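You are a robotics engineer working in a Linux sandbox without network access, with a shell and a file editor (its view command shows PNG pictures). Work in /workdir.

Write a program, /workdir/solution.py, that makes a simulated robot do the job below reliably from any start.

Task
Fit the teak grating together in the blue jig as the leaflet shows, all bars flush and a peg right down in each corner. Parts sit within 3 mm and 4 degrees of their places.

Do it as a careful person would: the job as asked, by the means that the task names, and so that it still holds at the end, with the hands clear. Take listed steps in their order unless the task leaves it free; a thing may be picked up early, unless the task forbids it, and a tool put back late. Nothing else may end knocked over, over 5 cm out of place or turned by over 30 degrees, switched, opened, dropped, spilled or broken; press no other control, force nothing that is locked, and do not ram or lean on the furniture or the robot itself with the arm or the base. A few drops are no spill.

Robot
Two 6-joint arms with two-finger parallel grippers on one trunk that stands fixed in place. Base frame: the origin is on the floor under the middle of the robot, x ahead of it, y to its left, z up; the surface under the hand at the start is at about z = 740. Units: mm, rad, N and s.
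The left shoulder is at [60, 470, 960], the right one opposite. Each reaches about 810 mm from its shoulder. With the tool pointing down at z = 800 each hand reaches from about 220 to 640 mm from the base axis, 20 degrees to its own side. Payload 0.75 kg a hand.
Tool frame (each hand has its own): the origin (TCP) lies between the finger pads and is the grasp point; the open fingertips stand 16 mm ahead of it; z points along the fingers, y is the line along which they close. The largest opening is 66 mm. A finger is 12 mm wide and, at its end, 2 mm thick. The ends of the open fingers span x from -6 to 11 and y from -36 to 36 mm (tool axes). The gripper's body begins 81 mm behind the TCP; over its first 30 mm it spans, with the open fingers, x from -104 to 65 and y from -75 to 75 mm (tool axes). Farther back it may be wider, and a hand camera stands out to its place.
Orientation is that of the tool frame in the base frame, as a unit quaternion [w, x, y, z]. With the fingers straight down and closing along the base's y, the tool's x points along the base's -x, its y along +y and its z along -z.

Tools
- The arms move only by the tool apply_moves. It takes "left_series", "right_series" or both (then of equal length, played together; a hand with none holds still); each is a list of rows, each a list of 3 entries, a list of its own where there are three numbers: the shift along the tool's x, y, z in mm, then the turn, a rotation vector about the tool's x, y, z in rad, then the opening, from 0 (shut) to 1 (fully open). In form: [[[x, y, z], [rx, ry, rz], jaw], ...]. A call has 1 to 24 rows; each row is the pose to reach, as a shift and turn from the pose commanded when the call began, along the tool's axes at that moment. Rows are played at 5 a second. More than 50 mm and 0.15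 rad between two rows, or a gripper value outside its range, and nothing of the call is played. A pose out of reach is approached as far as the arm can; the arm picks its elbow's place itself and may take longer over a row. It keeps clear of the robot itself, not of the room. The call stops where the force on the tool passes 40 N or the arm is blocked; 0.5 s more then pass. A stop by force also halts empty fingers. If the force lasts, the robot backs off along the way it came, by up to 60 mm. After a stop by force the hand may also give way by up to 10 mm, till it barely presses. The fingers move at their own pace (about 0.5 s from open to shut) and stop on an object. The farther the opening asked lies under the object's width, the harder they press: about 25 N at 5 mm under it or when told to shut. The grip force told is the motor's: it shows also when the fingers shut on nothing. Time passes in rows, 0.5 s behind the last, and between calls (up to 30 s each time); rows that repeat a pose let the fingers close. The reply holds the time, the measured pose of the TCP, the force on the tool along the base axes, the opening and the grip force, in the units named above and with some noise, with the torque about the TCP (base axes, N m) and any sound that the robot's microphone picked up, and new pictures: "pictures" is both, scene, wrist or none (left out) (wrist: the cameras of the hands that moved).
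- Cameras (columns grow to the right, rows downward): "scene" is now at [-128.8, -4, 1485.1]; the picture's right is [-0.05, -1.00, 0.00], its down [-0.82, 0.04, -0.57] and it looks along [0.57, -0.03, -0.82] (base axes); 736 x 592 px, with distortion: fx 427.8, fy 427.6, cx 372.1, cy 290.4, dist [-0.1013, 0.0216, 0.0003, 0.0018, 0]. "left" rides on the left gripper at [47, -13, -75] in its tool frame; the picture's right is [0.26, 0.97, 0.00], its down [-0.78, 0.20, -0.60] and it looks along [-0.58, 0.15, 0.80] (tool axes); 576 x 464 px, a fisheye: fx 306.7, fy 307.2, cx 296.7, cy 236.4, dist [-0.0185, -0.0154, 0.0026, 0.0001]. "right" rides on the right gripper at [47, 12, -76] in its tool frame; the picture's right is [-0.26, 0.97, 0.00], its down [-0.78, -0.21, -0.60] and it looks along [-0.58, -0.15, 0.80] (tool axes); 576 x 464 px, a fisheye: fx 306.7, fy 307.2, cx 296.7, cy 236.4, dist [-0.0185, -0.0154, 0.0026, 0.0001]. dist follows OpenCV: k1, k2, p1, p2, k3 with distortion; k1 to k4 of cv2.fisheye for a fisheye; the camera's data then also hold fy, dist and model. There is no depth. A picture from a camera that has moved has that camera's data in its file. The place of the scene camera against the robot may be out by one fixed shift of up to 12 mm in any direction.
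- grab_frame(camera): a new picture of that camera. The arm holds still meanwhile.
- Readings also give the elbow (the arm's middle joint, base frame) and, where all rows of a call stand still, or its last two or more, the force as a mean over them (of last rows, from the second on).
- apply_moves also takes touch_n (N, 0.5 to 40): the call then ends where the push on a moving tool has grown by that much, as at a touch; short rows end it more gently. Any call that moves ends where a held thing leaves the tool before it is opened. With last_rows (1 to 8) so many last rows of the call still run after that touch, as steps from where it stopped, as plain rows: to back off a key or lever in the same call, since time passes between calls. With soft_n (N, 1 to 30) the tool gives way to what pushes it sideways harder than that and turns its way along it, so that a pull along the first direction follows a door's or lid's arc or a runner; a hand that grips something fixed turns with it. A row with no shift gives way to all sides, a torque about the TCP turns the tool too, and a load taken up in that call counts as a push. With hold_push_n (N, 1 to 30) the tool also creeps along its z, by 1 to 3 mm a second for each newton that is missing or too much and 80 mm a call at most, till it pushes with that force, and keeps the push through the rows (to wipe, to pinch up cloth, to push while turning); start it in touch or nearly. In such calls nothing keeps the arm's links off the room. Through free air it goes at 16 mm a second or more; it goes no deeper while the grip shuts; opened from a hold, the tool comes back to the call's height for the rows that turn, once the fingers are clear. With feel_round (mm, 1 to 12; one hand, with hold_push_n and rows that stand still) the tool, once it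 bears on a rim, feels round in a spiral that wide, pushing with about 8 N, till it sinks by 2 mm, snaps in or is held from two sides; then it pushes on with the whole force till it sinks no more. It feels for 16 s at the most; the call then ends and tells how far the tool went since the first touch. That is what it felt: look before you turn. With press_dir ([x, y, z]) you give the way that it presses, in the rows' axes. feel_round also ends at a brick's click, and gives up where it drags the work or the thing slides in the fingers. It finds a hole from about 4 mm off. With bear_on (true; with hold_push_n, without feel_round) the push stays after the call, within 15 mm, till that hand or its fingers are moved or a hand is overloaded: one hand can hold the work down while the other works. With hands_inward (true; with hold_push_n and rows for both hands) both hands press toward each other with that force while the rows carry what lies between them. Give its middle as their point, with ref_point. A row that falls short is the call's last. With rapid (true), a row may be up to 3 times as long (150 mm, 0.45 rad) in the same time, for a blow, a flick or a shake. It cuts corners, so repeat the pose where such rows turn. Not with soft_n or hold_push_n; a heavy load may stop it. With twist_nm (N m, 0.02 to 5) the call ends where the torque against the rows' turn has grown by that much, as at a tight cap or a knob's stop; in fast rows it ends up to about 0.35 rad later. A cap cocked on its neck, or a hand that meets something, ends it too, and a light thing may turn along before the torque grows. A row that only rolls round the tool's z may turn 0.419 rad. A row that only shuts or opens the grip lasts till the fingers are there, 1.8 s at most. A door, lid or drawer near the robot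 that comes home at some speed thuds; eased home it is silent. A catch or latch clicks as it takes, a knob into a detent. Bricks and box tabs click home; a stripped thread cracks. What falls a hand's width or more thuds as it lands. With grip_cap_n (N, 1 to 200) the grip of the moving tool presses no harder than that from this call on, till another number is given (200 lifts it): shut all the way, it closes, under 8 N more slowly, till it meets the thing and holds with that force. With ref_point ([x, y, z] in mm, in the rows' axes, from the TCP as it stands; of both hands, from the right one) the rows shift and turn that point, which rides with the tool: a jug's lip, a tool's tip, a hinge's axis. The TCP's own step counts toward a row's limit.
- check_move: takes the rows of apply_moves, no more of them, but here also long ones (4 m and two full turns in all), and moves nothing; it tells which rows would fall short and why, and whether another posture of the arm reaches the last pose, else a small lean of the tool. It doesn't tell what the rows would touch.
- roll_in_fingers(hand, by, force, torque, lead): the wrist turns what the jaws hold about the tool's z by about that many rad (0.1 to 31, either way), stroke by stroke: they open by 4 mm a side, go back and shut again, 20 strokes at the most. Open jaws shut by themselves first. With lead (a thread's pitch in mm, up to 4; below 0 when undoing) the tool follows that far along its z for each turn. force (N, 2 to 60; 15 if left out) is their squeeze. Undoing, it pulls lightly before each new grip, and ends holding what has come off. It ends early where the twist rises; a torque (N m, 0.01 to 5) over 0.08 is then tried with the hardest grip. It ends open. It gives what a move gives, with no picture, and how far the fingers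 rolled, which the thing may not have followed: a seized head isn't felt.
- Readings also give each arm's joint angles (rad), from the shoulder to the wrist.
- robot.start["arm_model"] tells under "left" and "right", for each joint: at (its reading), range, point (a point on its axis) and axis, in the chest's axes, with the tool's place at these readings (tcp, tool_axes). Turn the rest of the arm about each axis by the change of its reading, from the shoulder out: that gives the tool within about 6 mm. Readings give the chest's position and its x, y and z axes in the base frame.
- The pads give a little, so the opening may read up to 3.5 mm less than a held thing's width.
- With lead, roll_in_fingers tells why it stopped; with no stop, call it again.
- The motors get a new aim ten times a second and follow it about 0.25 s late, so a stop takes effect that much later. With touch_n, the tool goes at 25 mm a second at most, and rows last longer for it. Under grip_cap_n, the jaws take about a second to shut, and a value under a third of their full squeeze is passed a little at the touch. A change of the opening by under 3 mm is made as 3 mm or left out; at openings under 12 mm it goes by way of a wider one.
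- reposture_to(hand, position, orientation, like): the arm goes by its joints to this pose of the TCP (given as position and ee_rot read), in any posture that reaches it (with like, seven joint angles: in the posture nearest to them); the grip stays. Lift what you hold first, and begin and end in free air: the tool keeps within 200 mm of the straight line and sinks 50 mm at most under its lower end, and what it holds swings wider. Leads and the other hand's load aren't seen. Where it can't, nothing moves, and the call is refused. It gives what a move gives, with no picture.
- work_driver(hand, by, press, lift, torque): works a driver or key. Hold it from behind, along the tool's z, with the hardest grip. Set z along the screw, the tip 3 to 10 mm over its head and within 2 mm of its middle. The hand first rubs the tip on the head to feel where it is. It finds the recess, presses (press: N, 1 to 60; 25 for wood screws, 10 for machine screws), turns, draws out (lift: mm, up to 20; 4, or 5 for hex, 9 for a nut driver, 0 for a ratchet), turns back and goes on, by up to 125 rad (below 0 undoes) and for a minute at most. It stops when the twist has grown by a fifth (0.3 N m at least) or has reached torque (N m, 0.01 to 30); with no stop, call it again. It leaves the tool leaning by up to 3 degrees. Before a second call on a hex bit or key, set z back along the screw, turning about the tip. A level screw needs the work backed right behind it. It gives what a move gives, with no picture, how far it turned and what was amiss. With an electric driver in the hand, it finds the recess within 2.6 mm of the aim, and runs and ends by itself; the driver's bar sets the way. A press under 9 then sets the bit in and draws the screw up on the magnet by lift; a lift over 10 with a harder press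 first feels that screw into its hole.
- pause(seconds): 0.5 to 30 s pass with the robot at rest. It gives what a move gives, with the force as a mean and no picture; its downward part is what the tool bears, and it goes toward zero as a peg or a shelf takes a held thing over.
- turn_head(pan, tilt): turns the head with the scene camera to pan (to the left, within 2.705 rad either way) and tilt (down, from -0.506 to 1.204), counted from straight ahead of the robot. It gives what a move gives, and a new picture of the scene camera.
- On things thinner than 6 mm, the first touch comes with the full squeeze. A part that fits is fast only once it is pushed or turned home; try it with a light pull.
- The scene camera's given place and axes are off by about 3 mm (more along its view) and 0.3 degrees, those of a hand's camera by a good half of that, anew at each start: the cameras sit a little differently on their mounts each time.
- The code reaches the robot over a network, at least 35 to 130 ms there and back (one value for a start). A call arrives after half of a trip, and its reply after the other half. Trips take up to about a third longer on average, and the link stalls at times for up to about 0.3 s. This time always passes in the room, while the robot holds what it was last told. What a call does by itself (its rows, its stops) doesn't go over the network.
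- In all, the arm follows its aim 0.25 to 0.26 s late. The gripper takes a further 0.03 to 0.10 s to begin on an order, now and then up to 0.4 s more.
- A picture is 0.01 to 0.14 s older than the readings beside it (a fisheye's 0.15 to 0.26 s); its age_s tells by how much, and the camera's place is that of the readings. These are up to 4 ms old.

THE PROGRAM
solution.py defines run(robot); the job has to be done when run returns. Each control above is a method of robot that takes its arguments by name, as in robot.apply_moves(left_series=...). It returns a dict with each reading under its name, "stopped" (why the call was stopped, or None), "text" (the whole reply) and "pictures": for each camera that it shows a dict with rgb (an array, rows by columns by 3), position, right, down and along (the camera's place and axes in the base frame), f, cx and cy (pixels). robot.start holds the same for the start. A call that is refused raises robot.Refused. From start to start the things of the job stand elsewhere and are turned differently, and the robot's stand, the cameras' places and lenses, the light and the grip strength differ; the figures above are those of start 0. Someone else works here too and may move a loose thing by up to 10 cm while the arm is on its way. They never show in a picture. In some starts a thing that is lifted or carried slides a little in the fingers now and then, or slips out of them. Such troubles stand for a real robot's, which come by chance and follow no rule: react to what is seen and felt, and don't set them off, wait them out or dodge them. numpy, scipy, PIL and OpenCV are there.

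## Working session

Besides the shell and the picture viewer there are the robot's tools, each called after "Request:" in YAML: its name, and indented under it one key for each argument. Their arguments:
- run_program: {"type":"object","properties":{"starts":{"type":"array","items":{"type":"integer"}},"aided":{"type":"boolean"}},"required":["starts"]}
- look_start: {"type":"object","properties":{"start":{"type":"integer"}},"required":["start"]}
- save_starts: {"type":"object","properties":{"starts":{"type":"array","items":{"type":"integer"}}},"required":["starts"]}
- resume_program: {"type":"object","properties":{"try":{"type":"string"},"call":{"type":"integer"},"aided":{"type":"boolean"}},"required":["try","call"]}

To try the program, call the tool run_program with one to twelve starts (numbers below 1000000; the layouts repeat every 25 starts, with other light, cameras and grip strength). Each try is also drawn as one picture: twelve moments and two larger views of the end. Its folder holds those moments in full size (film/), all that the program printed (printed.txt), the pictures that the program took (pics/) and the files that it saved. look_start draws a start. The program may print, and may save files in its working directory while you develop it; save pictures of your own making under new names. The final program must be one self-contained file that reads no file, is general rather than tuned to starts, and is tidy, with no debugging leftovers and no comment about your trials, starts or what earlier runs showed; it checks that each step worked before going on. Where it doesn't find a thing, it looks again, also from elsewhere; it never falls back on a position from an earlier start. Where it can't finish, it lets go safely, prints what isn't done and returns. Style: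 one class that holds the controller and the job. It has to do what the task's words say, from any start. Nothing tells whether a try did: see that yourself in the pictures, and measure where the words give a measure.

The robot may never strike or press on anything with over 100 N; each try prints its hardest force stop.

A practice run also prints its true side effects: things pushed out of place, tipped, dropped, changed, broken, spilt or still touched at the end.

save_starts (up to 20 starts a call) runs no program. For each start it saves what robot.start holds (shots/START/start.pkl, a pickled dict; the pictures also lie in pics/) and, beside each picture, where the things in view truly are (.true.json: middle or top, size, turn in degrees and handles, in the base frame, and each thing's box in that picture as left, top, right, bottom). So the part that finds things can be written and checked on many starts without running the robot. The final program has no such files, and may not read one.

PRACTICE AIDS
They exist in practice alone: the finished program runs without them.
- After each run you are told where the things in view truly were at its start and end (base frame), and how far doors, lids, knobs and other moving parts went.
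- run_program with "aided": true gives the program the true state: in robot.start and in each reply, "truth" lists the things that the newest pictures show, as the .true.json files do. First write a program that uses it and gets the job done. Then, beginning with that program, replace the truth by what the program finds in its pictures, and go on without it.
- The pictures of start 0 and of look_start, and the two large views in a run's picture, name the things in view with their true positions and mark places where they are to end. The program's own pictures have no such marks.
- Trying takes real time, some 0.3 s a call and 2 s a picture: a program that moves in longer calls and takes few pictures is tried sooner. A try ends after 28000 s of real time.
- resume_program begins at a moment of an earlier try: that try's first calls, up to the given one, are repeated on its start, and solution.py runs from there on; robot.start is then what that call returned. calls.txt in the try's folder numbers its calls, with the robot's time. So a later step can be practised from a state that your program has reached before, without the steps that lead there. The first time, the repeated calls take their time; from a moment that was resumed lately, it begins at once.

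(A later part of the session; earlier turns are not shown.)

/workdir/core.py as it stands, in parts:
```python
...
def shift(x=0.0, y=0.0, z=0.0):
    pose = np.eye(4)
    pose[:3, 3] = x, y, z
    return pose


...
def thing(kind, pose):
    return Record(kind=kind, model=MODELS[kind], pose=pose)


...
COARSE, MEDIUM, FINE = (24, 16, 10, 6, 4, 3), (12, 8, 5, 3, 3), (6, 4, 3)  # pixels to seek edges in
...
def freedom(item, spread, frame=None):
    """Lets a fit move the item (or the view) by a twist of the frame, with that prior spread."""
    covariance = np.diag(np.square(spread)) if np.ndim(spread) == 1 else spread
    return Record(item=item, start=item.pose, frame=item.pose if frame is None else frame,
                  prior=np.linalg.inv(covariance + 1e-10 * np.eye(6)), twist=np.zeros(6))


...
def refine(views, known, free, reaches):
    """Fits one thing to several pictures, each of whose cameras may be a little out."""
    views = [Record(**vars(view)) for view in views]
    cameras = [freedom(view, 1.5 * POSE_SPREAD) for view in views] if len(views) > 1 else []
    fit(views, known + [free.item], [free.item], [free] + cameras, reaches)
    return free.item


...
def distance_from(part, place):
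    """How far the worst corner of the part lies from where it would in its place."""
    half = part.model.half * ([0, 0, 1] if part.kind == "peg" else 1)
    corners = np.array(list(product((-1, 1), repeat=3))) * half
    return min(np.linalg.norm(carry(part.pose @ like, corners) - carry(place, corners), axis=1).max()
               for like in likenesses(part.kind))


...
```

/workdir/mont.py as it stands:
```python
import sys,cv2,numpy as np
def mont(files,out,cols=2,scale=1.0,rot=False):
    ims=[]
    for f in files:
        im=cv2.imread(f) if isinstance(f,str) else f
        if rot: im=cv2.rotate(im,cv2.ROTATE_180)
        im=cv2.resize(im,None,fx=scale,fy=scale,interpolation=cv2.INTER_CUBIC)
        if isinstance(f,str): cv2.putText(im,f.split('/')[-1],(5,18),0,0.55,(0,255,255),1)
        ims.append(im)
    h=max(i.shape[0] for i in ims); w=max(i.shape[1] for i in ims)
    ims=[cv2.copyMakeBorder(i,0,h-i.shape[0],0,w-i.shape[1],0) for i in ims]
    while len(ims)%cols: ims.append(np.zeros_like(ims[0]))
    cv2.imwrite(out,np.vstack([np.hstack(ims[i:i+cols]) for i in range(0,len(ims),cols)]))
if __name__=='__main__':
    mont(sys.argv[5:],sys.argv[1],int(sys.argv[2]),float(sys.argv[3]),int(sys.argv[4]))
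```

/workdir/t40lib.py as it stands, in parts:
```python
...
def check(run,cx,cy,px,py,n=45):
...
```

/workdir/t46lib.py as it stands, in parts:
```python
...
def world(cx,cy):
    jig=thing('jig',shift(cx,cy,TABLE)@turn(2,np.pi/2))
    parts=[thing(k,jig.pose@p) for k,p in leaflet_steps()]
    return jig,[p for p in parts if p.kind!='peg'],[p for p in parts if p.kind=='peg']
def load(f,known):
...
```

View /workdir/v/m1.jpg

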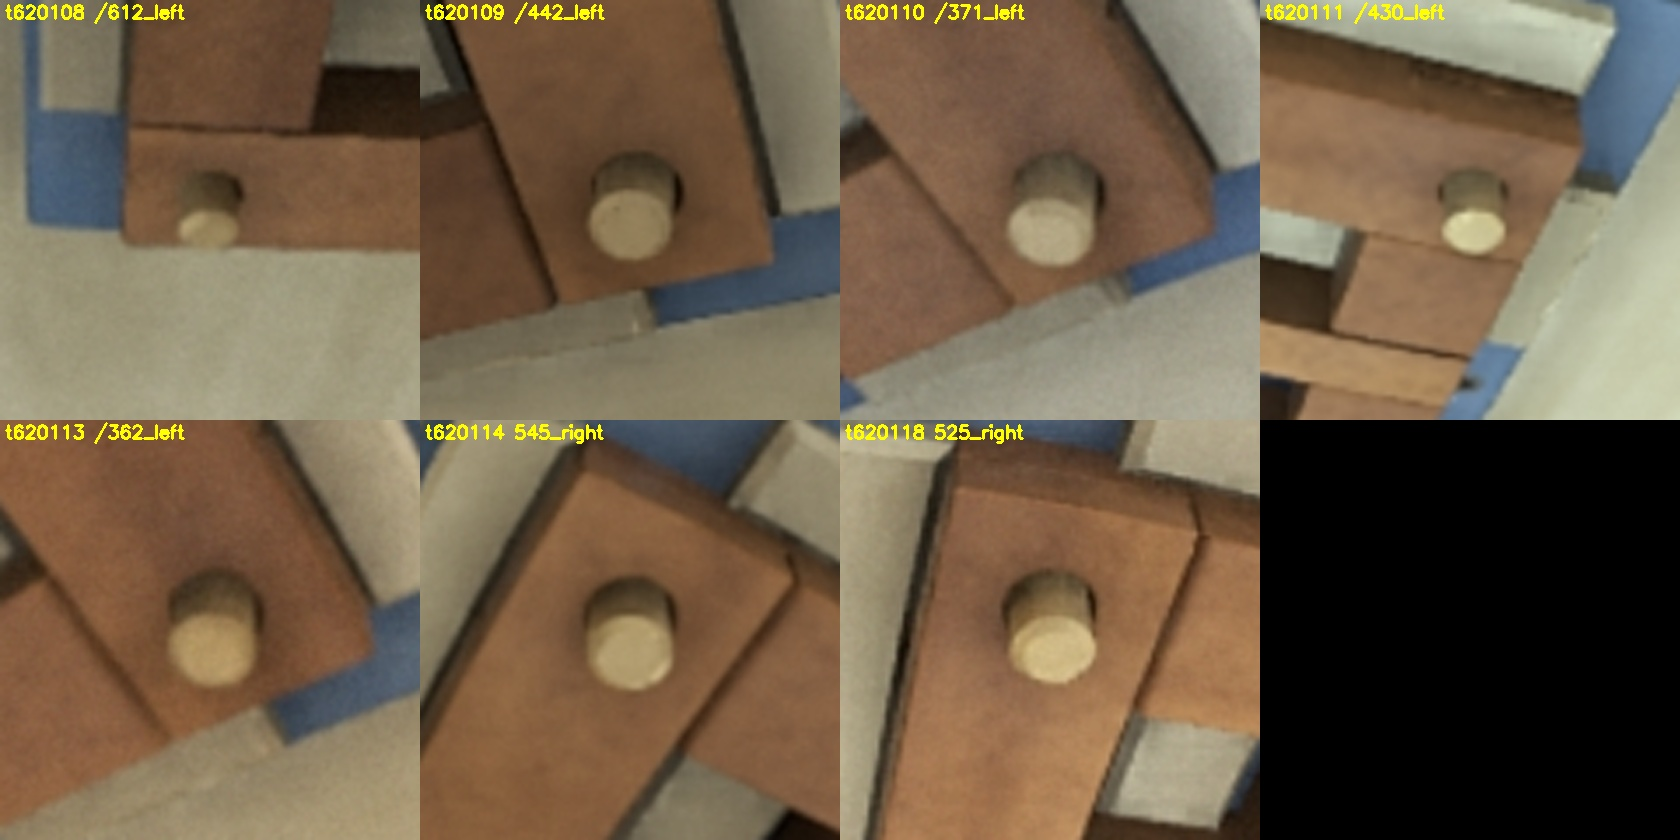

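View /workdir/v/m2.jpg

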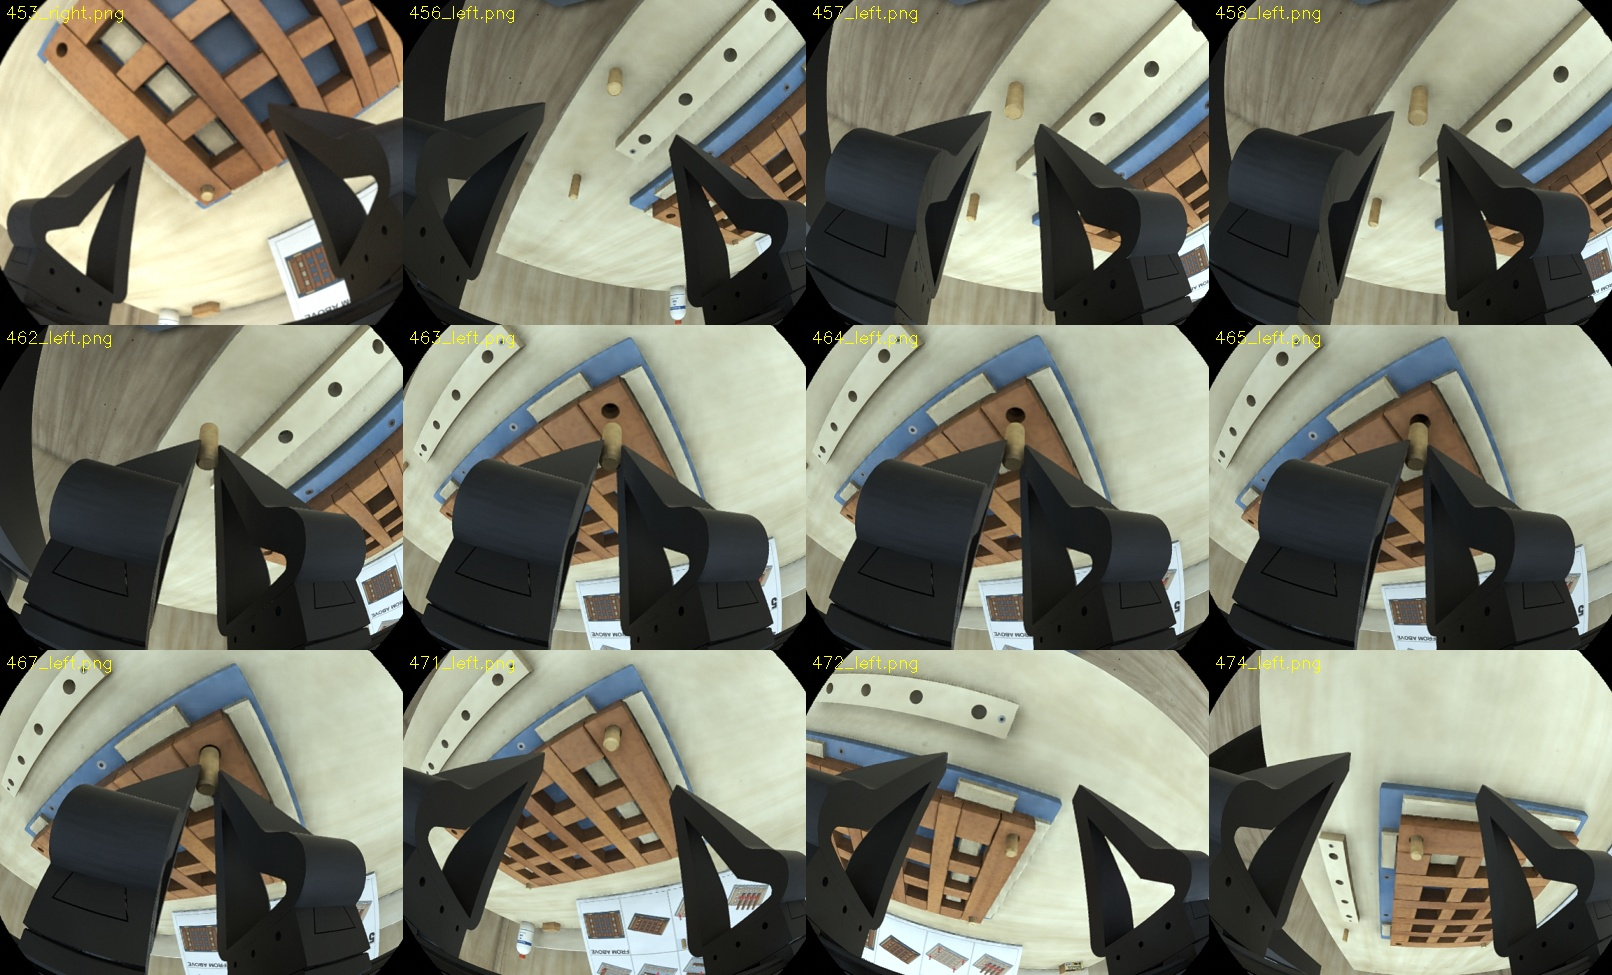

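Request:
run_program:
  starts: [620120,620121,620122,620123,620124,620125,620126,620127,620128,620129,620130,620131]

```text
start 620120: the program ran to its end; ended at 1087 s after 408 calls; force stops 0; side effects: none; picture: runs/048_start620120/film.png
truly, at the start (base frame, mm): long frame rail middle [546.0, 461.0, 750.0], turned 176.0 degrees; long bearer middle [611.0, 188.0, 750.0], turned -1.0 degrees; long bearer middle [557.0, 399.0, 750.0], turned 3.0 degrees; long frame rail middle [569.0, 314.0, 750.0], turned 15.0 degrees; short frame rail middle [439.0, -398.0, 750.0], turned -95.0 degrees; cross slat middle [375.0, -232.0, 750.0], turned -94.0 degrees; cross slat middle [500.0, -340.0, 750.0], turned -96.0 degrees; cross slat middle [714.0, -341.0, 750.0], turned -80.0 degrees; cross slat middle [655.0, -346.0, 750.0], turned 93.0 degrees; short frame rail middle [577.0, -308.0, 750.0], turned -104.0 degrees; oak peg middle [421.0, 32.0, 755.0], turned -2.0 degrees; oak peg middle [352.0, 3.0, 755.0], turned 24.0 degrees; oak peg middle [424.0, -76.0, 755.0], turned 142.0 degrees; oak peg middle [423.0, -182.0, 755.0], turned 65.0 degrees
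truly, at the end (base frame, mm): long frame rail middle [646.0, -10.0, 762.0], turned 90.0 degrees; long bearer middle [540.0, -10.0, 762.0], turned -90.0 degrees; long bearer middle [590.0, -10.0, 762.0], turned -90.0 degrees; long frame rail middle [484.0, -10.0, 762.0], turned -90.0 degrees; short frame rail middle [564.0, -141.0, 762.0], turned -180.0 degrees; cross slat middle [565.0, 65.0, 762.0], turned 0.0 degrees; cross slat middle [565.0, 15.0, 762.0], turned -180.0 degrees; cross slat middle [565.0, -85.0, 762.0], turned 180.0 degrees; cross slat middle [565.0, -35.0, 762.0], turned 0.0 degrees; short frame rail middle [565.0, 121.0, 762.0], turned 0.0 degrees; oak peg middle [646.0, -141.0, 767.0], turned -48.0 degrees; oak peg middle [484.0, 121.0, 767.0], turned 35.0 degrees; oak peg middle [646.0, 121.0, 767.0], turned 165.0 degrees
The grating is together.

start 620121: the program ran to its end; ended at 1135 s after 441 calls; force stops 0; side effects: none; picture: runs/048_start620121/film.png
truly, at the start (base frame, mm): long frame rail middle [487.0, 281.0, 750.0], turned -2.0 degrees; long bearer middle [395.0, 162.0, 750.0], turned 2.0 degrees; long bearer middle [426.0, 371.0, 750.0], turned -167.0 degrees; long frame rail middle [478.0, 219.0, 750.0], turned 1.0 degrees; short frame rail middle [353.0, -341.0, 750.0], turned -95.0 degrees; cross slat middle [281.0, -374.0, 750.0], turned 100.0 degrees; cross slat middle [410.0, -382.0, 750.0], turned -90.0 degrees; cross slat middle [725.0, -275.0, 750.0], turned -130.0 degrees; cross slat middle [479.0, -385.0, 750.0], turned -92.0 degrees; short frame rail middle [561.0, -362.0, 750.0], turned -89.0 degrees; oak peg middle [271.0, 26.0, 755.0], turned 143.0 degrees; oak peg middle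 [340.0, -64.0, 755.0], turned 68.0 degrees; oak peg middle [333.0, -96.0, 755.0], turned -174.0 degrees; oak peg middle [259.0, -184.0, 755.0], turned -137.0 degrees
truly, at the end (base frame, mm): long frame rail middle [546.0, -60.0, 762.0], turned -90.0 degrees; long bearer middle [490.0, -60.0, 762.0], turned -90.0 degrees; long bearer middle [440.0, -60.0, 762.0], turned -90.0 degrees; long frame rail middle [384.0, -60.0, 762.0], turned -90.0 degrees; short frame rail middle [464.0, -191.0, 762.0], turned 0.0 degrees; cross slat middle [465.0, -85.0, 762.0], turned 180.0 degrees; cross slat middle [465.0, -35.0, 762.0], turned 180.0 degrees; cross slat middle [465.0, -135.0, 762.0], turned 180.0 degrees; cross slat middle [465.0, 15.0, 762.0], turned 180.0 degrees; short frame rail middle [464.0, 71.0, 762.0], turned 0.0 degrees; oak peg middle [384.0, 71.0, 767.0], turned 173.0 degrees; oak peg middle [546.0, -191.0, 767.0], turned 157.0 degrees; oak peg middle [384.0, -191.0, 767.0], turned 142.0 degrees
Part 5: it slipped out of the fingers
The grating is together.

start 620122: the program ran to its end; ended at 1190 s after 439 calls; force stops 0; side effects: none; picture: runs/048_start620122/film.png
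truly, at the start (base frame, mm): long frame rail middle [504.0, 287.0, 750.0], turned -2.0 degrees; long bearer middle [508.0, 150.0, 750.0], turned 1.0 degrees; long bearer middle [521.0, 383.0, 750.0], turned -18.0 degrees; long frame rail middle [480.0, 224.0, 750.0], turned 0.0 degrees; short frame rail middle [390.0, -365.0, 750.0], turned -95.0 degrees; cross slat middle [331.0, -468.0, 750.0], turned 88.0 degrees; cross slat middle [505.0, -367.0, 750.0], turned -89.0 degrees; cross slat middle [577.0, -363.0, 750.0], turned -89.0 degrees; cross slat middle [622.0, -343.0, 750.0], turned 92.0 degrees; short frame rail middle [695.0, -329.0, 750.0], turned 100.0 degrees; oak peg middle [344.0, 114.0, 755.0], turned 55.0 degrees; oak peg middle [385.0, -64.0, 755.0], turned -144.0 degrees; oak peg middle [324.0, -108.0, 755.0], turned -141.0 degrees; oak peg middle [360.0, -184.0, 755.0], turned -95.0 degrees
truly, at the end (base frame, mm): long frame rail middle [596.0, -60.0, 762.0], turned -90.0 degrees; long bearer middle [540.0, -60.0, 762.0], turned -90.0 degrees; long bearer middle [490.0, -60.0, 762.0], turned -90.0 degrees; long frame rail middle [434.0, -60.0, 762.0], turned -90.0 degrees; short frame rail middle [514.0, 71.0, 762.0], turned 0.0 degrees; cross slat middle [515.0, -135.0, 762.0], turned 0.0 degrees; cross slat middle [515.0, -85.0, 762.0], turned 180.0 degrees; cross slat middle [515.0, -35.0, 762.0], turned 180.0 degrees; cross slat middle [515.0, 15.0, 762.0], turned 0.0 degrees; short frame rail middle [516.0, -191.0, 762.0], turned 0.0 degrees; oak peg middle [434.0, 71.0, 767.0], turned 54.0 degrees; oak peg middle [596.0, 71.0, 767.0], turned -112.0 degrees; oak peg middle [596.0, -191.0, 767.0], turned -162.0 degrees; oak peg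 middle [434.0, -191.0, 767.0], turned 77.0 degrees
Part 12: it is not where it was
The grating is together.

start 620123: the program ran to its end; ended at 1271 s after 506 calls; force stops 0; side effects: none; picture: runs/048_start620123/film.png
truly, at the start (base frame, mm): long frame rail middle [495.0, 389.0, 750.0], turned 1.0 degrees; long bearer middle [555.0, 247.0, 750.0], turned -14.0 degrees; long bearer middle [482.0, 563.0, 750.0], turned 43.0 degrees; long frame rail middle [500.0, 329.0, 750.0], turned 3.0 degrees; short frame rail middle [411.0, -241.0, 750.0], turned -88.0 degrees; cross slat middle [343.0, -306.0, 750.0], turned -95.0 degrees; cross slat middle [462.0, -269.0, 750.0], turned -92.0 degrees; cross slat middle [535.0, -281.0, 750.0], turned -93.0 degrees; cross slat middle [670.0, -284.0, 750.0], turned -73.0 degrees; short frame rail middle [598.0, -347.0, 750.0], turned 92.0 degrees; oak peg middle [371.0, 179.0, 755.0], turned 69.0 degrees; oak peg middle [291.0, 155.0, 755.0], turned 40.0 degrees; oak peg middle [324.0, 157.0, 755.0], turned 161.0 degrees; oak peg middle [373.0, 120.0, 755.0], turned -145.0 degrees
truly, at the end (base frame, mm): long frame rail middle [434.0, 40.0, 762.0], turned -90.0 degrees; long bearer middle [540.0, 40.0, 762.0], turned -90.0 degrees; long bearer middle [490.0, 40.0, 762.0], turned -90.0 degrees; long frame rail middle [596.0, 40.0, 762.0], turned 90.0 degrees; short frame rail middle [514.0, 171.0, 762.0], turned 0.0 degrees; cross slat middle [515.0, 15.0, 762.0], turned 0.0 degrees; cross slat middle [515.0, 115.0, 762.0], turned 0.0 degrees; cross slat middle [515.0, 65.0, 762.0], turned 0.0 degrees; cross slat middle [515.0, -35.0, 762.0], turned 0.0 degrees; short frame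 rail middle [514.0, -91.0, 762.0], turned 0.0 degrees; oak peg middle [434.0, 171.0, 767.0], turned 70.0 degrees; oak peg middle [595.0, -92.0, 767.0], turned -10.0 degrees; oak peg middle [434.0, -92.0, 767.0], turned -153.0 degrees; oak peg middle [596.0, 171.0, 767.0], turned -128.0 degrees
Part 8: it slipped out of the fingers
The grating is together.

start 620124: the program ran to its end; ended at 1109 s after 433 calls; force stops 0; side effects: none; picture: runs/048_start620124/film.png
truly, at the start (base frame, mm): long frame rail middle [495.0, 282.0, 750.0], turned -3.0 degrees; long bearer middle [547.0, 157.0, 750.0], turned -6.0 degrees; long bearer middle [450.0, 447.0, 750.0], turned 9.0 degrees; long frame rail middle [465.0, 217.0, 750.0], turned 0.0 degrees; short frame rail middle [399.0, -359.0, 750.0], turned -89.0 degrees; cross slat middle [345.0, -376.0, 750.0], turned -88.0 degrees; cross slat middle [451.0, -384.0, 750.0], turned -86.0 degrees; cross slat middle [674.0, -344.0, 750.0], turned -88.0 degrees; cross slat middle [507.0, -351.0, 750.0], turned -88.0 degrees; short frame rail middle [599.0, -367.0, 750.0], turned -75.0 degrees; oak peg middle [355.0, 90.0, 755.0], turned 50.0 degrees; oak peg middle [390.0, -26.0, 755.0], turned 125.0 degrees; oak peg middle [318.0, -53.0, 755.0], turned 2.0 degrees; oak peg middle [304.0, -201.0, 755.0], turned 112.0 degrees
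truly, at the end (base frame, mm): long frame rail middle [596.0, -60.0, 762.0], turned -90.0 degrees; long bearer middle [540.0, -60.0, 762.0], turned -90.0 degrees; long bearer middle [490.0, -60.0, 762.0], turned -90.0 degrees; long frame rail middle [434.0, -60.0, 762.0], turned -90.0 degrees; short frame rail middle [515.0, 71.0, 762.0], turned 0.0 degrees; cross slat middle [515.0, -85.0, 762.0], turned 0.0 degrees; cross slat middle [515.0, -35.0, 762.0], turned 180.0 degrees; cross slat middle [515.0, -135.0, 762.0], turned 180.0 degrees; cross slat middle [515.0, 15.0, 762.0], turned -180.0 degrees; short frame rail middle [515.0, -191.0, 762.0], turned 0.0 degrees; oak peg middle [434.0, 70.0, 767.0], turned 52.0 degrees; oak peg middle [596.0, -191.0, 767.0], turned 108.0 degrees; oak peg middle [596.0, 71.0, 767.0], turned 61.0 degrees; oak peg middle [433.0, -191.0, 767.0], turned 156.0 degrees
The grating is together.

start 620125: the program ran to its end; ended at 1347 s after 519 calls; force stops 0; side effects: none; picture: runs/048_start620125/film.png
truly, at the start (base frame, mm): long frame rail middle [544.0, 458.0, 750.0], turned 178.0 degrees; long bearer middle [620.0, 349.0, 750.0], turned 20.0 degrees; long bearer middle [367.0, 254.0, 750.0], turned 80.0 degrees; long frame rail middle [566.0, 219.0, 750.0], turned 5.0 degrees; short frame rail middle [406.0, -381.0, 750.0], turned -91.0 degrees; cross slat middle [330.0, -278.0, 750.0], turned -89.0 degrees; cross slat middle [462.0, -420.0, 750.0], turned -93.0 degrees; cross slat middle [514.0, -415.0, 750.0], turned -90.0 degrees; cross slat middle [752.0, -430.0, 750.0], turned -46.0 degrees; short frame rail middle [573.0, -386.0, 750.0], turned -85.0 degrees; oak peg middle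 [348.0, 15.0, 755.0], turned -90.0 degrees; oak peg middle [381.0, -53.0, 755.0], turned -30.0 degrees; oak peg middle [326.0, -124.0, 755.0], turned 51.0 degrees; oak peg middle [486.0, -279.0, 755.0], turned 47.0 degrees; grating leaflet middle [776.0, -81.0, 873.0], turned -83.0 degrees
truly, at the end (base frame, mm): long frame rail middle [596.0, -60.0, 762.0], turned 90.0 degrees; long bearer middle [490.0, -60.0, 762.0], turned -90.0 degrees; long bearer middle [540.0, -60.0, 762.0], turned 90.0 degrees; long frame rail middle [434.0, -60.0, 762.0], turned -90.0 degrees; short frame rail middle [515.0, 71.0, 762.0], turned 180.0 degrees; cross slat middle [515.0, -85.0, 762.0], turned 0.0 degrees; cross slat middle [515.0, -35.0, 762.0], turned 180.0 degrees; cross slat middle [515.0, 15.0, 762.0], turned 180.0 degrees; cross slat middle [515.0, -135.0, 762.0], turned 0.0 degrees; short frame rail middle [515.0, -191.0, 762.0], turned -180.0 degrees; oak peg middle [595.0, -191.0, 767.0], turned -116.0 degrees; oak peg middle [434.0, 71.0, 767.0], turned -12.0 degrees; oak peg middle [595.0, 71.0, 767.0], turned 90.0 degrees; oak peg middle [434.0, -191.0, 767.0], turned 44.0 degrees
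Part 4: it slipped out of the fingers
Part 5: it slipped out of the fingers
Part 10: it slipped out of the fingers
The grating is together.

start 620126: the program ran to its end; ended at 1333 s after 463 calls; force stops 0; side effects: none; picture: runs/048_start620126/film.png
truly, at the start (base frame, mm): long frame rail middle [448.0, 233.0, 750.0], turned 1.0 degrees; long bearer middle [495.0, 97.0, 750.0], turned 4.0 degrees; long bearer middle [525.0, 356.0, 750.0], turned 32.0 degrees; long frame rail middle [445.0, 177.0, 750.0], turned -2.0 degrees; short frame rail middle [379.0, -463.0, 750.0], turned -96.0 degrees; cross slat middle [277.0, -472.0, 750.0], turned -80.0 degrees; cross slat middle [464.0, -442.0, 750.0], turned 75.0 degrees; cross slat middle [626.0, -448.0, 750.0], turned -88.0 degrees; cross slat middle [577.0, -469.0, 750.0], turned 85.0 degrees; short frame rail middle [685.0, -346.0, 750.0], turned 97.0 degrees; oak peg middle [283.0, 28.0, 755.0], turned 175.0 degrees; oak peg middle [334.0, -57.0, 745.0], turned -90.0 degrees; oak peg middle [258.0, -52.0, 755.0], turned 150.0 degrees; oak peg middle [324.0, -239.0, 755.0], turned -44.0 degrees
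truly, at the end (base frame, mm): 
Part 2: it is not where it was
Part 3: it slipped out of the fingers
Part 13: it is not where it was
The grating is together.

start 620127: the program ran to its end; ended at 1257 s after 474 calls; force stops 0; side effects: none; picture: runs/048_start620127/film.png
truly, at the start (base frame, mm): long frame rail middle [584.0, 338.0, 750.0], turned -5.0 degrees; long bearer middle [527.0, 207.0, 750.0], turned -5.0 degrees; long bearer middle [581.0, 469.0, 750.0], turned -13.0 degrees; long frame rail middle [550.0, 280.0, 750.0], turned 0.0 degrees; short frame rail middle [438.0, -300.0, 750.0], turned -89.0 degrees; cross slat middle [377.0, -147.0, 750.0], turned 94.0 degrees; cross slat middle [520.0, -304.0, 750.0], turned 84.0 degrees; cross slat middle [375.0, -439.0, 750.0], turned 88.0 degrees; cross slat middle [718.0, -204.0, 750.0], turned 105.0 degrees; short frame rail middle [602.0, -357.0, 750.0], turned -102.0 degrees; oak peg middle [434.0, 115.0, 755.0], turned -166.0 degrees; oak peg middle [371.0, -4.0, 755.0], turned -138.0 degrees; oak peg middle [430.0, -117.0, 755.0], turned -39.0 degrees; oak peg middle [415.0, -174.0, 755.0], turned -52.0 degrees
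truly, at the end (base frame, mm): long frame rail middle [646.0, -10.0, 762.0], turned -90.0 degrees; long bearer middle [540.0, -10.0, 762.0], turned -90.0 degrees; long bearer middle [590.0, -10.0, 762.0], turned -90.0 degrees; long frame rail middle [484.0, -10.0, 762.0], turned -90.0 degrees; short frame rail middle [564.0, -141.0, 762.0], turned -180.0 degrees; cross slat middle [565.0, 65.0, 762.0], turned 180.0 degrees; cross slat middle [565.0, 15.0, 762.0], turned 0.0 degrees; cross slat middle [565.0, -35.0, 762.0], turned 0.0 degrees; cross slat middle [565.0, -85.0, 762.0], turned 0.0 degrees; short frame rail middle [565.0, 121.0, 762.0], turned 0.0 degrees; oak peg middle [484.0, 121.0, 767.0], turned -168.0 degrees; oak peg middle [645.0, 121.0, 767.0], turned -80.0 degrees; oak peg middle [646.0, -141.0, 767.0], turned -95.0 degrees
Part 4: it is not where it was
Part 10: no grip could take it, so it was slid aside
The grating is together.

start 620128: the program ran to its end; ended at 1247 s after 479 calls; force stops 0; side effects: none; picture: runs/048_start620128/film.png
truly, at the start (base frame, mm): long frame rail middle [457.0, 453.0, 750.0], turned 1.0 degrees; long bearer middle [546.0, 146.0, 750.0], turned -1.0 degrees; long bearer middle [511.0, 350.0, 750.0], turned 5.0 degrees; long frame rail middle [566.0, 265.0, 750.0], turned -174.0 degrees; short frame rail middle [389.0, -354.0, 750.0], turned -87.0 degrees; cross slat middle [314.0, -240.0, 750.0], turned 87.0 degrees; cross slat middle [460.0, -419.0, 750.0], turned -100.0 degrees; cross slat middle [573.0, -408.0, 750.0], turned -76.0 degrees; cross slat middle [569.0, -267.0, 750.0], turned 177.0 degrees; short frame rail middle [709.0, -373.0, 750.0], turned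 -91.0 degrees; oak peg middle [359.0, 120.0, 755.0], turned -103.0 degrees; oak peg middle [331.0, 118.0, 755.0], turned -148.0 degrees; oak peg middle [306.0, -83.0, 755.0], turned 89.0 degrees; oak peg middle [384.0, -128.0, 755.0], turned 78.0 degrees
truly, at the end (base frame, mm): long frame rail middle [434.0, -60.0, 762.0], turned -90.0 degrees; long bearer middle [540.0, -60.0, 762.0], turned -90.0 degrees; long bearer middle [490.0, -60.0, 762.0], turned -90.0 degrees; long frame rail middle [596.0, -60.0, 762.0], turned 90.0 degrees; short frame rail middle [515.0, 71.0, 762.0], turned 0.0 degrees; cross slat middle [515.0, -135.0, 762.0], turned -180.0 degrees; cross slat middle [515.0, -85.0, 762.0], turned -180.0 degrees; cross slat middle [515.0, 15.0, 762.0], turned 0.0 degrees; cross slat middle [515.0, -35.0, 762.0], turned -180.0 degrees; short frame rail middle [514.0, -191.0, 762.0], turned -180.0 degrees; oak peg middle [433.0, -191.0, 767.0], turned -78.0 degrees; oak peg middle [434.0, 70.0, 767.0], turned -129.0 degrees; oak peg middle [596.0, -191.0, 767.0], turned 60.0 degrees
Part 8: it does not lie as it was put
The grating is together.

start 620129: the program ran to its end; ended at 1351 s after 501 calls; force stops 0; side effects: none; picture: runs/048_start620129/film.png
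truly, at the start (base frame, mm): long frame rail middle [681.0, 466.0, 750.0], turned 162.0 degrees; long bearer middle [549.0, 215.0, 750.0], turned -1.0 degrees; long bearer middle [591.0, 176.0, 750.0], turned 178.0 degrees; long frame rail middle [510.0, 276.0, 750.0], turned -4.0 degrees; short frame rail middle [452.0, -360.0, 750.0], turned -88.0 degrees; cross slat middle [401.0, -241.0, 750.0], turned -88.0 degrees; cross slat middle [522.0, -313.0, 750.0], turned -85.0 degrees; cross slat middle [743.0, -321.0, 750.0], turned -87.0 degrees; cross slat middle [641.0, -387.0, 750.0], turned -98.0 degrees; short frame rail middle [579.0, -415.0, 750.0], turned -85.0 degrees; oak peg middle [372.0, 129.0, 755.0], turned -129.0 degrees; oak peg middle [444.0, 9.0, 755.0], turned 6.0 degrees; oak peg middle [358.0, 43.0, 755.0], turned -168.0 degrees; oak peg middle [369.0, -15.0, 755.0], turned 159.0 degrees
truly, at the end (base frame, mm): long frame rail middle [646.0, -10.0, 762.0], turned 90.0 degrees; long bearer middle [540.0, -10.0, 762.0], turned -90.0 degrees; long bearer middle [590.0, -10.0, 762.0], turned 90.0 degrees; long frame rail middle [484.0, -10.0, 762.0], turned -90.0 degrees; short frame rail middle [564.0, -141.0, 762.0], turned -180.0 degrees; cross slat middle [565.0, 65.0, 762.0], turned 0.0 degrees; cross slat middle [565.0, 15.0, 762.0], turned -180.0 degrees; cross slat middle [565.0, -85.0, 762.0], turned -180.0 degrees; cross slat middle [565.0, -35.0, 762.0], turned -180.0 degrees; short frame rail middle [565.0, 121.0, 762.0], turned -180.0 degrees; oak peg middle [645.0, -141.0, 767.0], turned -161.0 degrees; oak peg middle [646.0, 121.0, 767.0], turned 47.0 degrees; oak peg middle [484.0, 120.0, 767.0], turned -168.0 degrees
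Part 5: it slipped out of the fingers
Part 7: it is not where it was
Part 10: no grip could take it, so it was slid aside
The grating is together.

start 620130: the program ran to its end; ended at 1231 s after 471 calls; force stops 0; side effects: none; picture: runs/048_start620130/film.png
truly, at the start (base frame, mm): long frame rail middle [506.0, 384.0, 750.0], turned 0.0 degrees; long bearer middle [568.0, 249.0, 750.0], turned -169.0 degrees; long bearer middle [554.0, 474.0, 750.0], turned -19.0 degrees; long frame rail middle [499.0, 327.0, 750.0], turned 0.0 degrees; short frame rail middle [398.0, -297.0, 750.0], turned -93.0 degrees; cross slat middle [343.0, -243.0, 750.0], turned -95.0 degrees; cross slat middle [457.0, -261.0, 750.0], turned -90.0 degrees; cross slat middle [555.0, -371.0, 750.0], turned -73.0 degrees; cross slat middle [580.0, -228.0, 750.0], turned 8.0 degrees; short frame rail middle [654.0, -391.0, 750.0], turned -81.0 degrees; oak peg middle [358.0, 149.0, 755.0], turned 42.0 degrees; oak peg middle [328.0, 78.0, 755.0], turned 13.0 degrees; oak peg middle [304.0, 127.0, 755.0], turned 162.0 degrees; oak peg middle [375.0, -33.0, 755.0], turned 128.0 degrees
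truly, at the end (base frame, mm): long frame rail middle [434.0, 40.0, 762.0], turned -90.0 degrees; long bearer middle [540.0, 40.0, 762.0], turned 90.0 degrees; long bearer middle [490.0, 40.0, 762.0], turned -90.0 degrees; long frame rail middle [596.0, 40.0, 762.0], turned 90.0 degrees; short frame rail middle [514.0, 171.0, 762.0], turned 0.0 degrees; cross slat middle [515.0, 65.0, 762.0], turned 0.0 degrees; cross slat middle [515.0, 15.0, 762.0], turned -180.0 degrees; cross slat middle [515.0, -35.0, 762.0], turned 0.0 degrees; cross slat middle [515.0, 115.0, 762.0], turned -180.0 degrees; short frame rail middle [515.0, -91.0, 762.0], turned 0.0 degrees; oak peg middle [596.0, 171.0, 767.0], turned 57.0 degrees; oak peg middle [434.0, -91.0, 767.0], turned -3.0 degrees; oak peg middle [596.0, -91.0, 767.0], turned 116.0 degrees; oak peg middle [434.0, 171.0, 767.0], turned 146.0 degrees
Part 6: it is not where it was
The grating is together.

start 620131: the program ran to its end; ended at 1162 s after 472 calls; force stops 0; side effects: none; picture: runs/048_start620131/film.png
truly, at the start (base frame, mm): long frame rail middle [457.0, 444.0, 750.0], turned 0.0 degrees; long bearer middle [503.0, 305.0, 750.0], turned 5.0 degrees; long bearer middle [519.0, 540.0, 750.0], turned -11.0 degrees; long frame rail middle [470.0, 371.0, 750.0], turned -2.0 degrees; short frame rail middle [360.0, -343.0, 750.0], turned -130.0 degrees; cross slat middle [260.0, -81.0, 750.0], turned -88.0 degrees; cross slat middle [533.0, -215.0, 750.0], turned -95.0 degrees; cross slat middle [480.0, -251.0, 750.0], turned -95.0 degrees; cross slat middle [592.0, -259.0, 750.0], turned -101.0 degrees; short frame rail middle [667.0, -315.0, 750.0], turned -93.0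 degrees; oak peg middle [318.0, 260.0, 755.0], turned 162.0 degrees; oak peg middle [268.0, 222.0, 755.0], turned -133.0 degrees; oak peg middle [317.0, 73.0, 755.0], turned 11.0 degrees; oak peg middle [343.0, 18.0, 755.0], turned -15.0 degrees
truly, at the end (base frame, mm): long frame rail middle [384.0, 90.0, 762.0], turned -90.0 degrees; long bearer middle [440.0, 90.0, 762.0], turned -90.0 degrees; long bearer middle [490.0, 90.0, 762.0], turned -90.0 degrees; long frame rail middle [546.0, 90.0, 762.0], turned -90.0 degrees; short frame rail middle [465.0, 221.0, 762.0], turned -180.0 degrees; cross slat middle [465.0, 165.0, 762.0], turned 0.0 degrees; cross slat middle [465.0, 115.0, 762.0], turned 0.0 degrees; cross slat middle [465.0, 15.0, 762.0], turned -180.0 degrees; cross slat middle [465.0, 65.0, 762.0], turned 180.0 degrees; short frame rail middle [464.0, -41.0, 762.0], turned 180.0 degrees; oak peg middle [384.0, 221.0, 767.0], turned -70.0 degrees; oak peg middle [383.0, -40.0, 767.0], turned -40.0 degrees; oak peg middle [546.0, 222.0, 767.0], turned 56.0 degrees; oak peg middle [546.0, -41.0, 767.0], turned 32.0 degrees
The grating is together.
```

```bash
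cd /workdir && cat > t45.py <<'EOF'
from t40lib import *
jobs=[('620120',565,-10,484,-141,30),('620121',465,-60,546,71,80),('620127',565,-10,484,-141,30),('620128',515,-60,596,71,80),('620129',565,-10,484,-141,30)]
jobs+=[('620126',465,-110,x,y,n) for x,y,n in ((546,21,130),(546,-241,110),(384,21,60),(384,-241,30))]
ims=[]
for s,*a in jobs:
    try: ims.append(check('runs/048_start'+s,*a))
    except ValueError as e: print(s,'no view',a)
mont(ims,'v/m1.jpg',5,.8)
EOF
python t45.py & 
python - <<'EOF'
from t46lib import *
jig,bars,pegs=world(465,-110); known=[jig]+bars
fs=sorted(glob.glob('runs/048_start620126/pics/*t.png'))[-4:]
V=[load(f,known+pegs) for f in fs]; print([(v.name,round(v.share,2)) for v in V])
for b in bars:
    p=thing(b.kind,b.pose); refine(V,[k for k in known+pegs if k is not b],freedom(p,[2,2,4,.03,.03,.02],shift(*p.pose[:3,3])),MEDIUM)
    print(b.kind,p.met,p.in_sight,'worst corner',round(distance_from(p,b.pose),1),'dz',round((p.pose-b.pose)[2,3],1))
mont(fs,'v/m2.jpg',4,.8,True)
EOF
wait
```

```text
[('509_right', 0.95), ('511_right', 0.94), ('513_left', 0.95), ('515_right', 0.95)]
long frame rail 168 169 worst corner 1.5 dz 0.7
long frame rail 324 331 worst corner 1.2 dz -0.6
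long bearer 168 169 worst corner 0.3 dz 0.0
long bearer 216 216 worst corner 1.4 dz -0.3
short frame rail 161 184 worst corner 0.8 dz -0.3
short frame rail 349 388 worst corner 1.2 dz -0.3
cross slat 134 141 worst corner 0.9 dz 0.4
cross slat 158 158 worst corner 0.7 dz 0.3
cross slat 149 150 worst corner 0.6 dz 0.1
cross slat 227 238 worst corner 0.7 dz 0.1
runs/048_start620120 [('451_right', 767.0, 23, 27), ('452_right', 766.5, 17, 24), ('454_right', 767.7, 23, 25), ('458_right', 766.5, 20, 21)]
runs/048_start620121 [('/420_left', 766.1, 28, 28), ('/422_left', 767.8, 19, 26), ('/424_left', 766.7, 22, 23)]
runs/048_start620127 [('518_right', 766.2, 27, 28), ('519_right', 767.6, 19, 26), ('521_right', 767.0, 20, 23), ('525_right', 766.7, 15, 21)]
runs/048_start620128 [('/447_left', 767.2, 21, 26), ('/449_left', 766.9, 25, 26)]
runs/048_start620129 [('547_right', 765.8, 25, 25), ('550_right', 767.4, 16, 25), ('554_right', 766.1, 21, 21)]
runs/048_start620126 [('/408_left', 766.2, 27, 28), ('/409_left', 767.2, 26, 28), ('/411_left', 766.5, 25, 25), ('467_right', 767.0, 13, 15)]
runs/048_start620126 [('430_right', 768.4, 29, 29), ('431_right', 767.8, 23, 27), ('433_right', 767.2, 21, 25)]
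runs/048_start620126 [('467_right', 767.6, 18, 27), ('469_right', 766.8, 21, 26), ('/513_left', 767.2, 16, 23)]
runs/048_start620126 [('509_right', 766.7, 20, 24), ('511_right', 767.1, 14, 25), ('515_right', 766.0, 19, 20)]
```

View /workdir/v/m1.jpg

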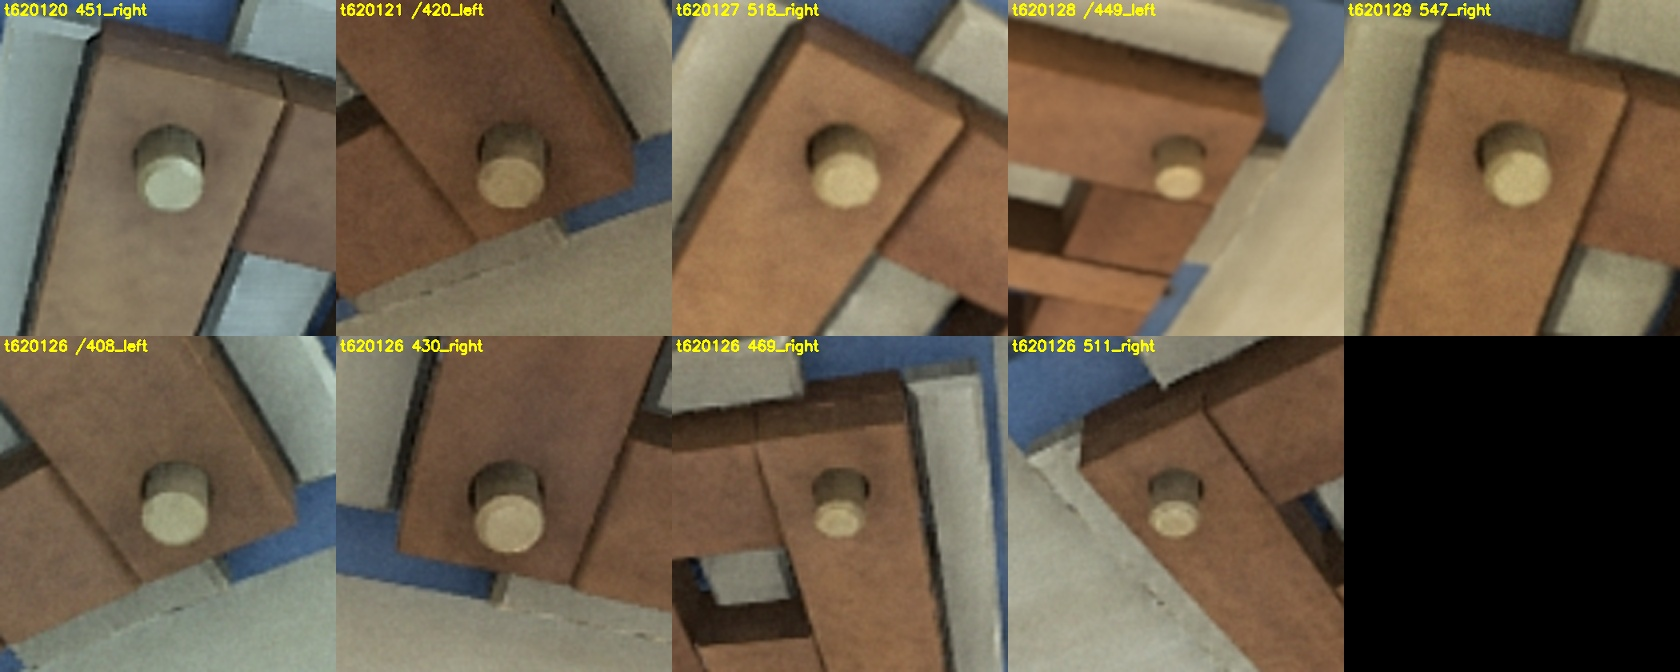

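View /workdir/runs/048_start620126/film.png

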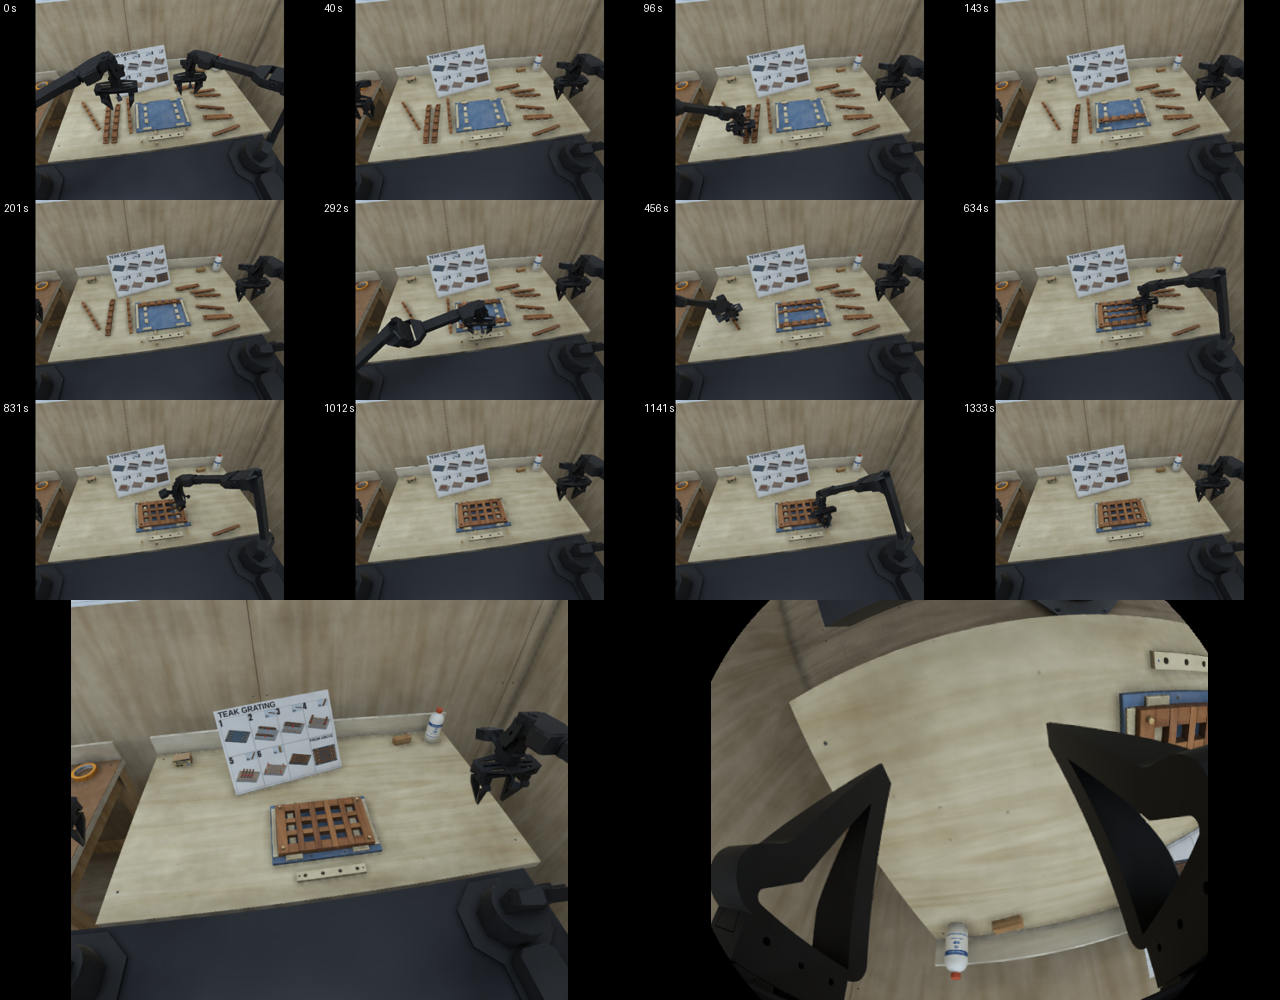

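```bash
cd /workdir && cmp solution.py final_047.py && echo same && python -m py_compile solution.py && echo compiles && wc -l solution.py && grep -nE "open\(|np\.load|pickle|imread|imwrite|truth" solution.py; grep -nE "^class |^def " solution.py
```

```text
same
compiles
1799 solution.py
18:def shift(x=0.0, y=0.0, z=0.0):
24:def turn(axis, angle):
32:def from_twist(twist):
39:def to_twist(pose):
43:def inverse(pose):
50:def carry(pose, points):
54:def difference(pose, reference):
60:def heading(vector):
64:def unit(vectors):
68:def hand_down(yaw, pitch=0.0, lean=0.0):
85:def shoulder(side):
90:def forward(side, q):
97:def backward(side, pose):
111:def gravity_loads(q):
118:def joint_errors(q, errors):
124:def friction_lag(q):
131:def resting_lag(q):
136:def base_error(side, errors):
140:def true_forward(side, q, errors):
145:def true_backward(side, pose, errors):
150:def slack(q):
155:def jacobian(function, x, step=1e-5):
170:def solid(rings):
184:def block(centre, half, bottom, top, chamfer=(0.0, 0.0)):
191:def model(solids, materials, axes=np.eye(3)):
201:def jig_model():
211:def bar_model(length, width):
223:def peg_model():
240:def thing(kind, pose):
244:def lying(kind, plane, roll):
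250:def leaflet_steps():
267:def make_view(picture):
284:def project(view, points):
299:def rays(view, pixels):
313:def sample(image, pixels):
318:def chroma(rgb):
323:def cast(scene, origin, directions):
344:def outline(view, scene, item, spacing, shading=True):
390:def steepest(profiles):
397:def seek_edges(contour, reach):
423:def misfit(view, points, normals, seen):
430:def twist_gradient(frame, points, gradient):
436:def freedom(item, spread, frame=None):
443:def resting(item, slide, spin):
448:def fit(views, scene, items, freedoms, reaches):
489:def refine(views, known, free, reaches):
497:def agreement(item):
502:def convincing(item):
506:def fit_mount(picture, nominal, opening):
545:def from_above(view, image, z):
550:def likeness(view, material):
559:def find_jig(view):
573:def find_leaflet(view, jig):
592:def oblongs(evidence, sizes, turns, least):
614:def surface(known, points):
622:def settled(kind, place, known):
631:def overlaps(item, others):
638:def unexplained(view, known, material):
645:def teak_marks(view, known):
651:def fit_bar(views, kinds, place, known):
668:def find_bars(views, kinds, known):
700:def oak_marks(view, known):
709:def peg_guesses(views, marks, floor):
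726:def find_pegs(views, known):
746:def boxes_of(items):
758:def gaps(points, boxes, floor=TABLE):
769:def cage(low, high, spacing):
784:def finger_points(opening):
792:def stance(side, pose):
800:def from_stance(side, bearing, distance, height, yaw, pitch, lean):
805:def route(side, start, goal, rise, retreat, lead):
830:def grip(hand, width, play, cost, face=np.eye(4), leans=(0.0,)):
837:def side_grip(kind, roll, yaw, offset, pitch, cost, depth=9.5):
845:def peg_grips():
855:def grips_for(kind, rolls):
871:def odd_grips(kind):
881:def leaning(hold, lean):
890:def roll_of(part):
895:def tipping(kind, plane, roll):
901:def sweep(release, rest, share=1.0):
906:def likenesses(kind):
913:def distance_from(part, place):
921:def ends(kind):
957:class GratingJob:
1798:def run(robot):
```

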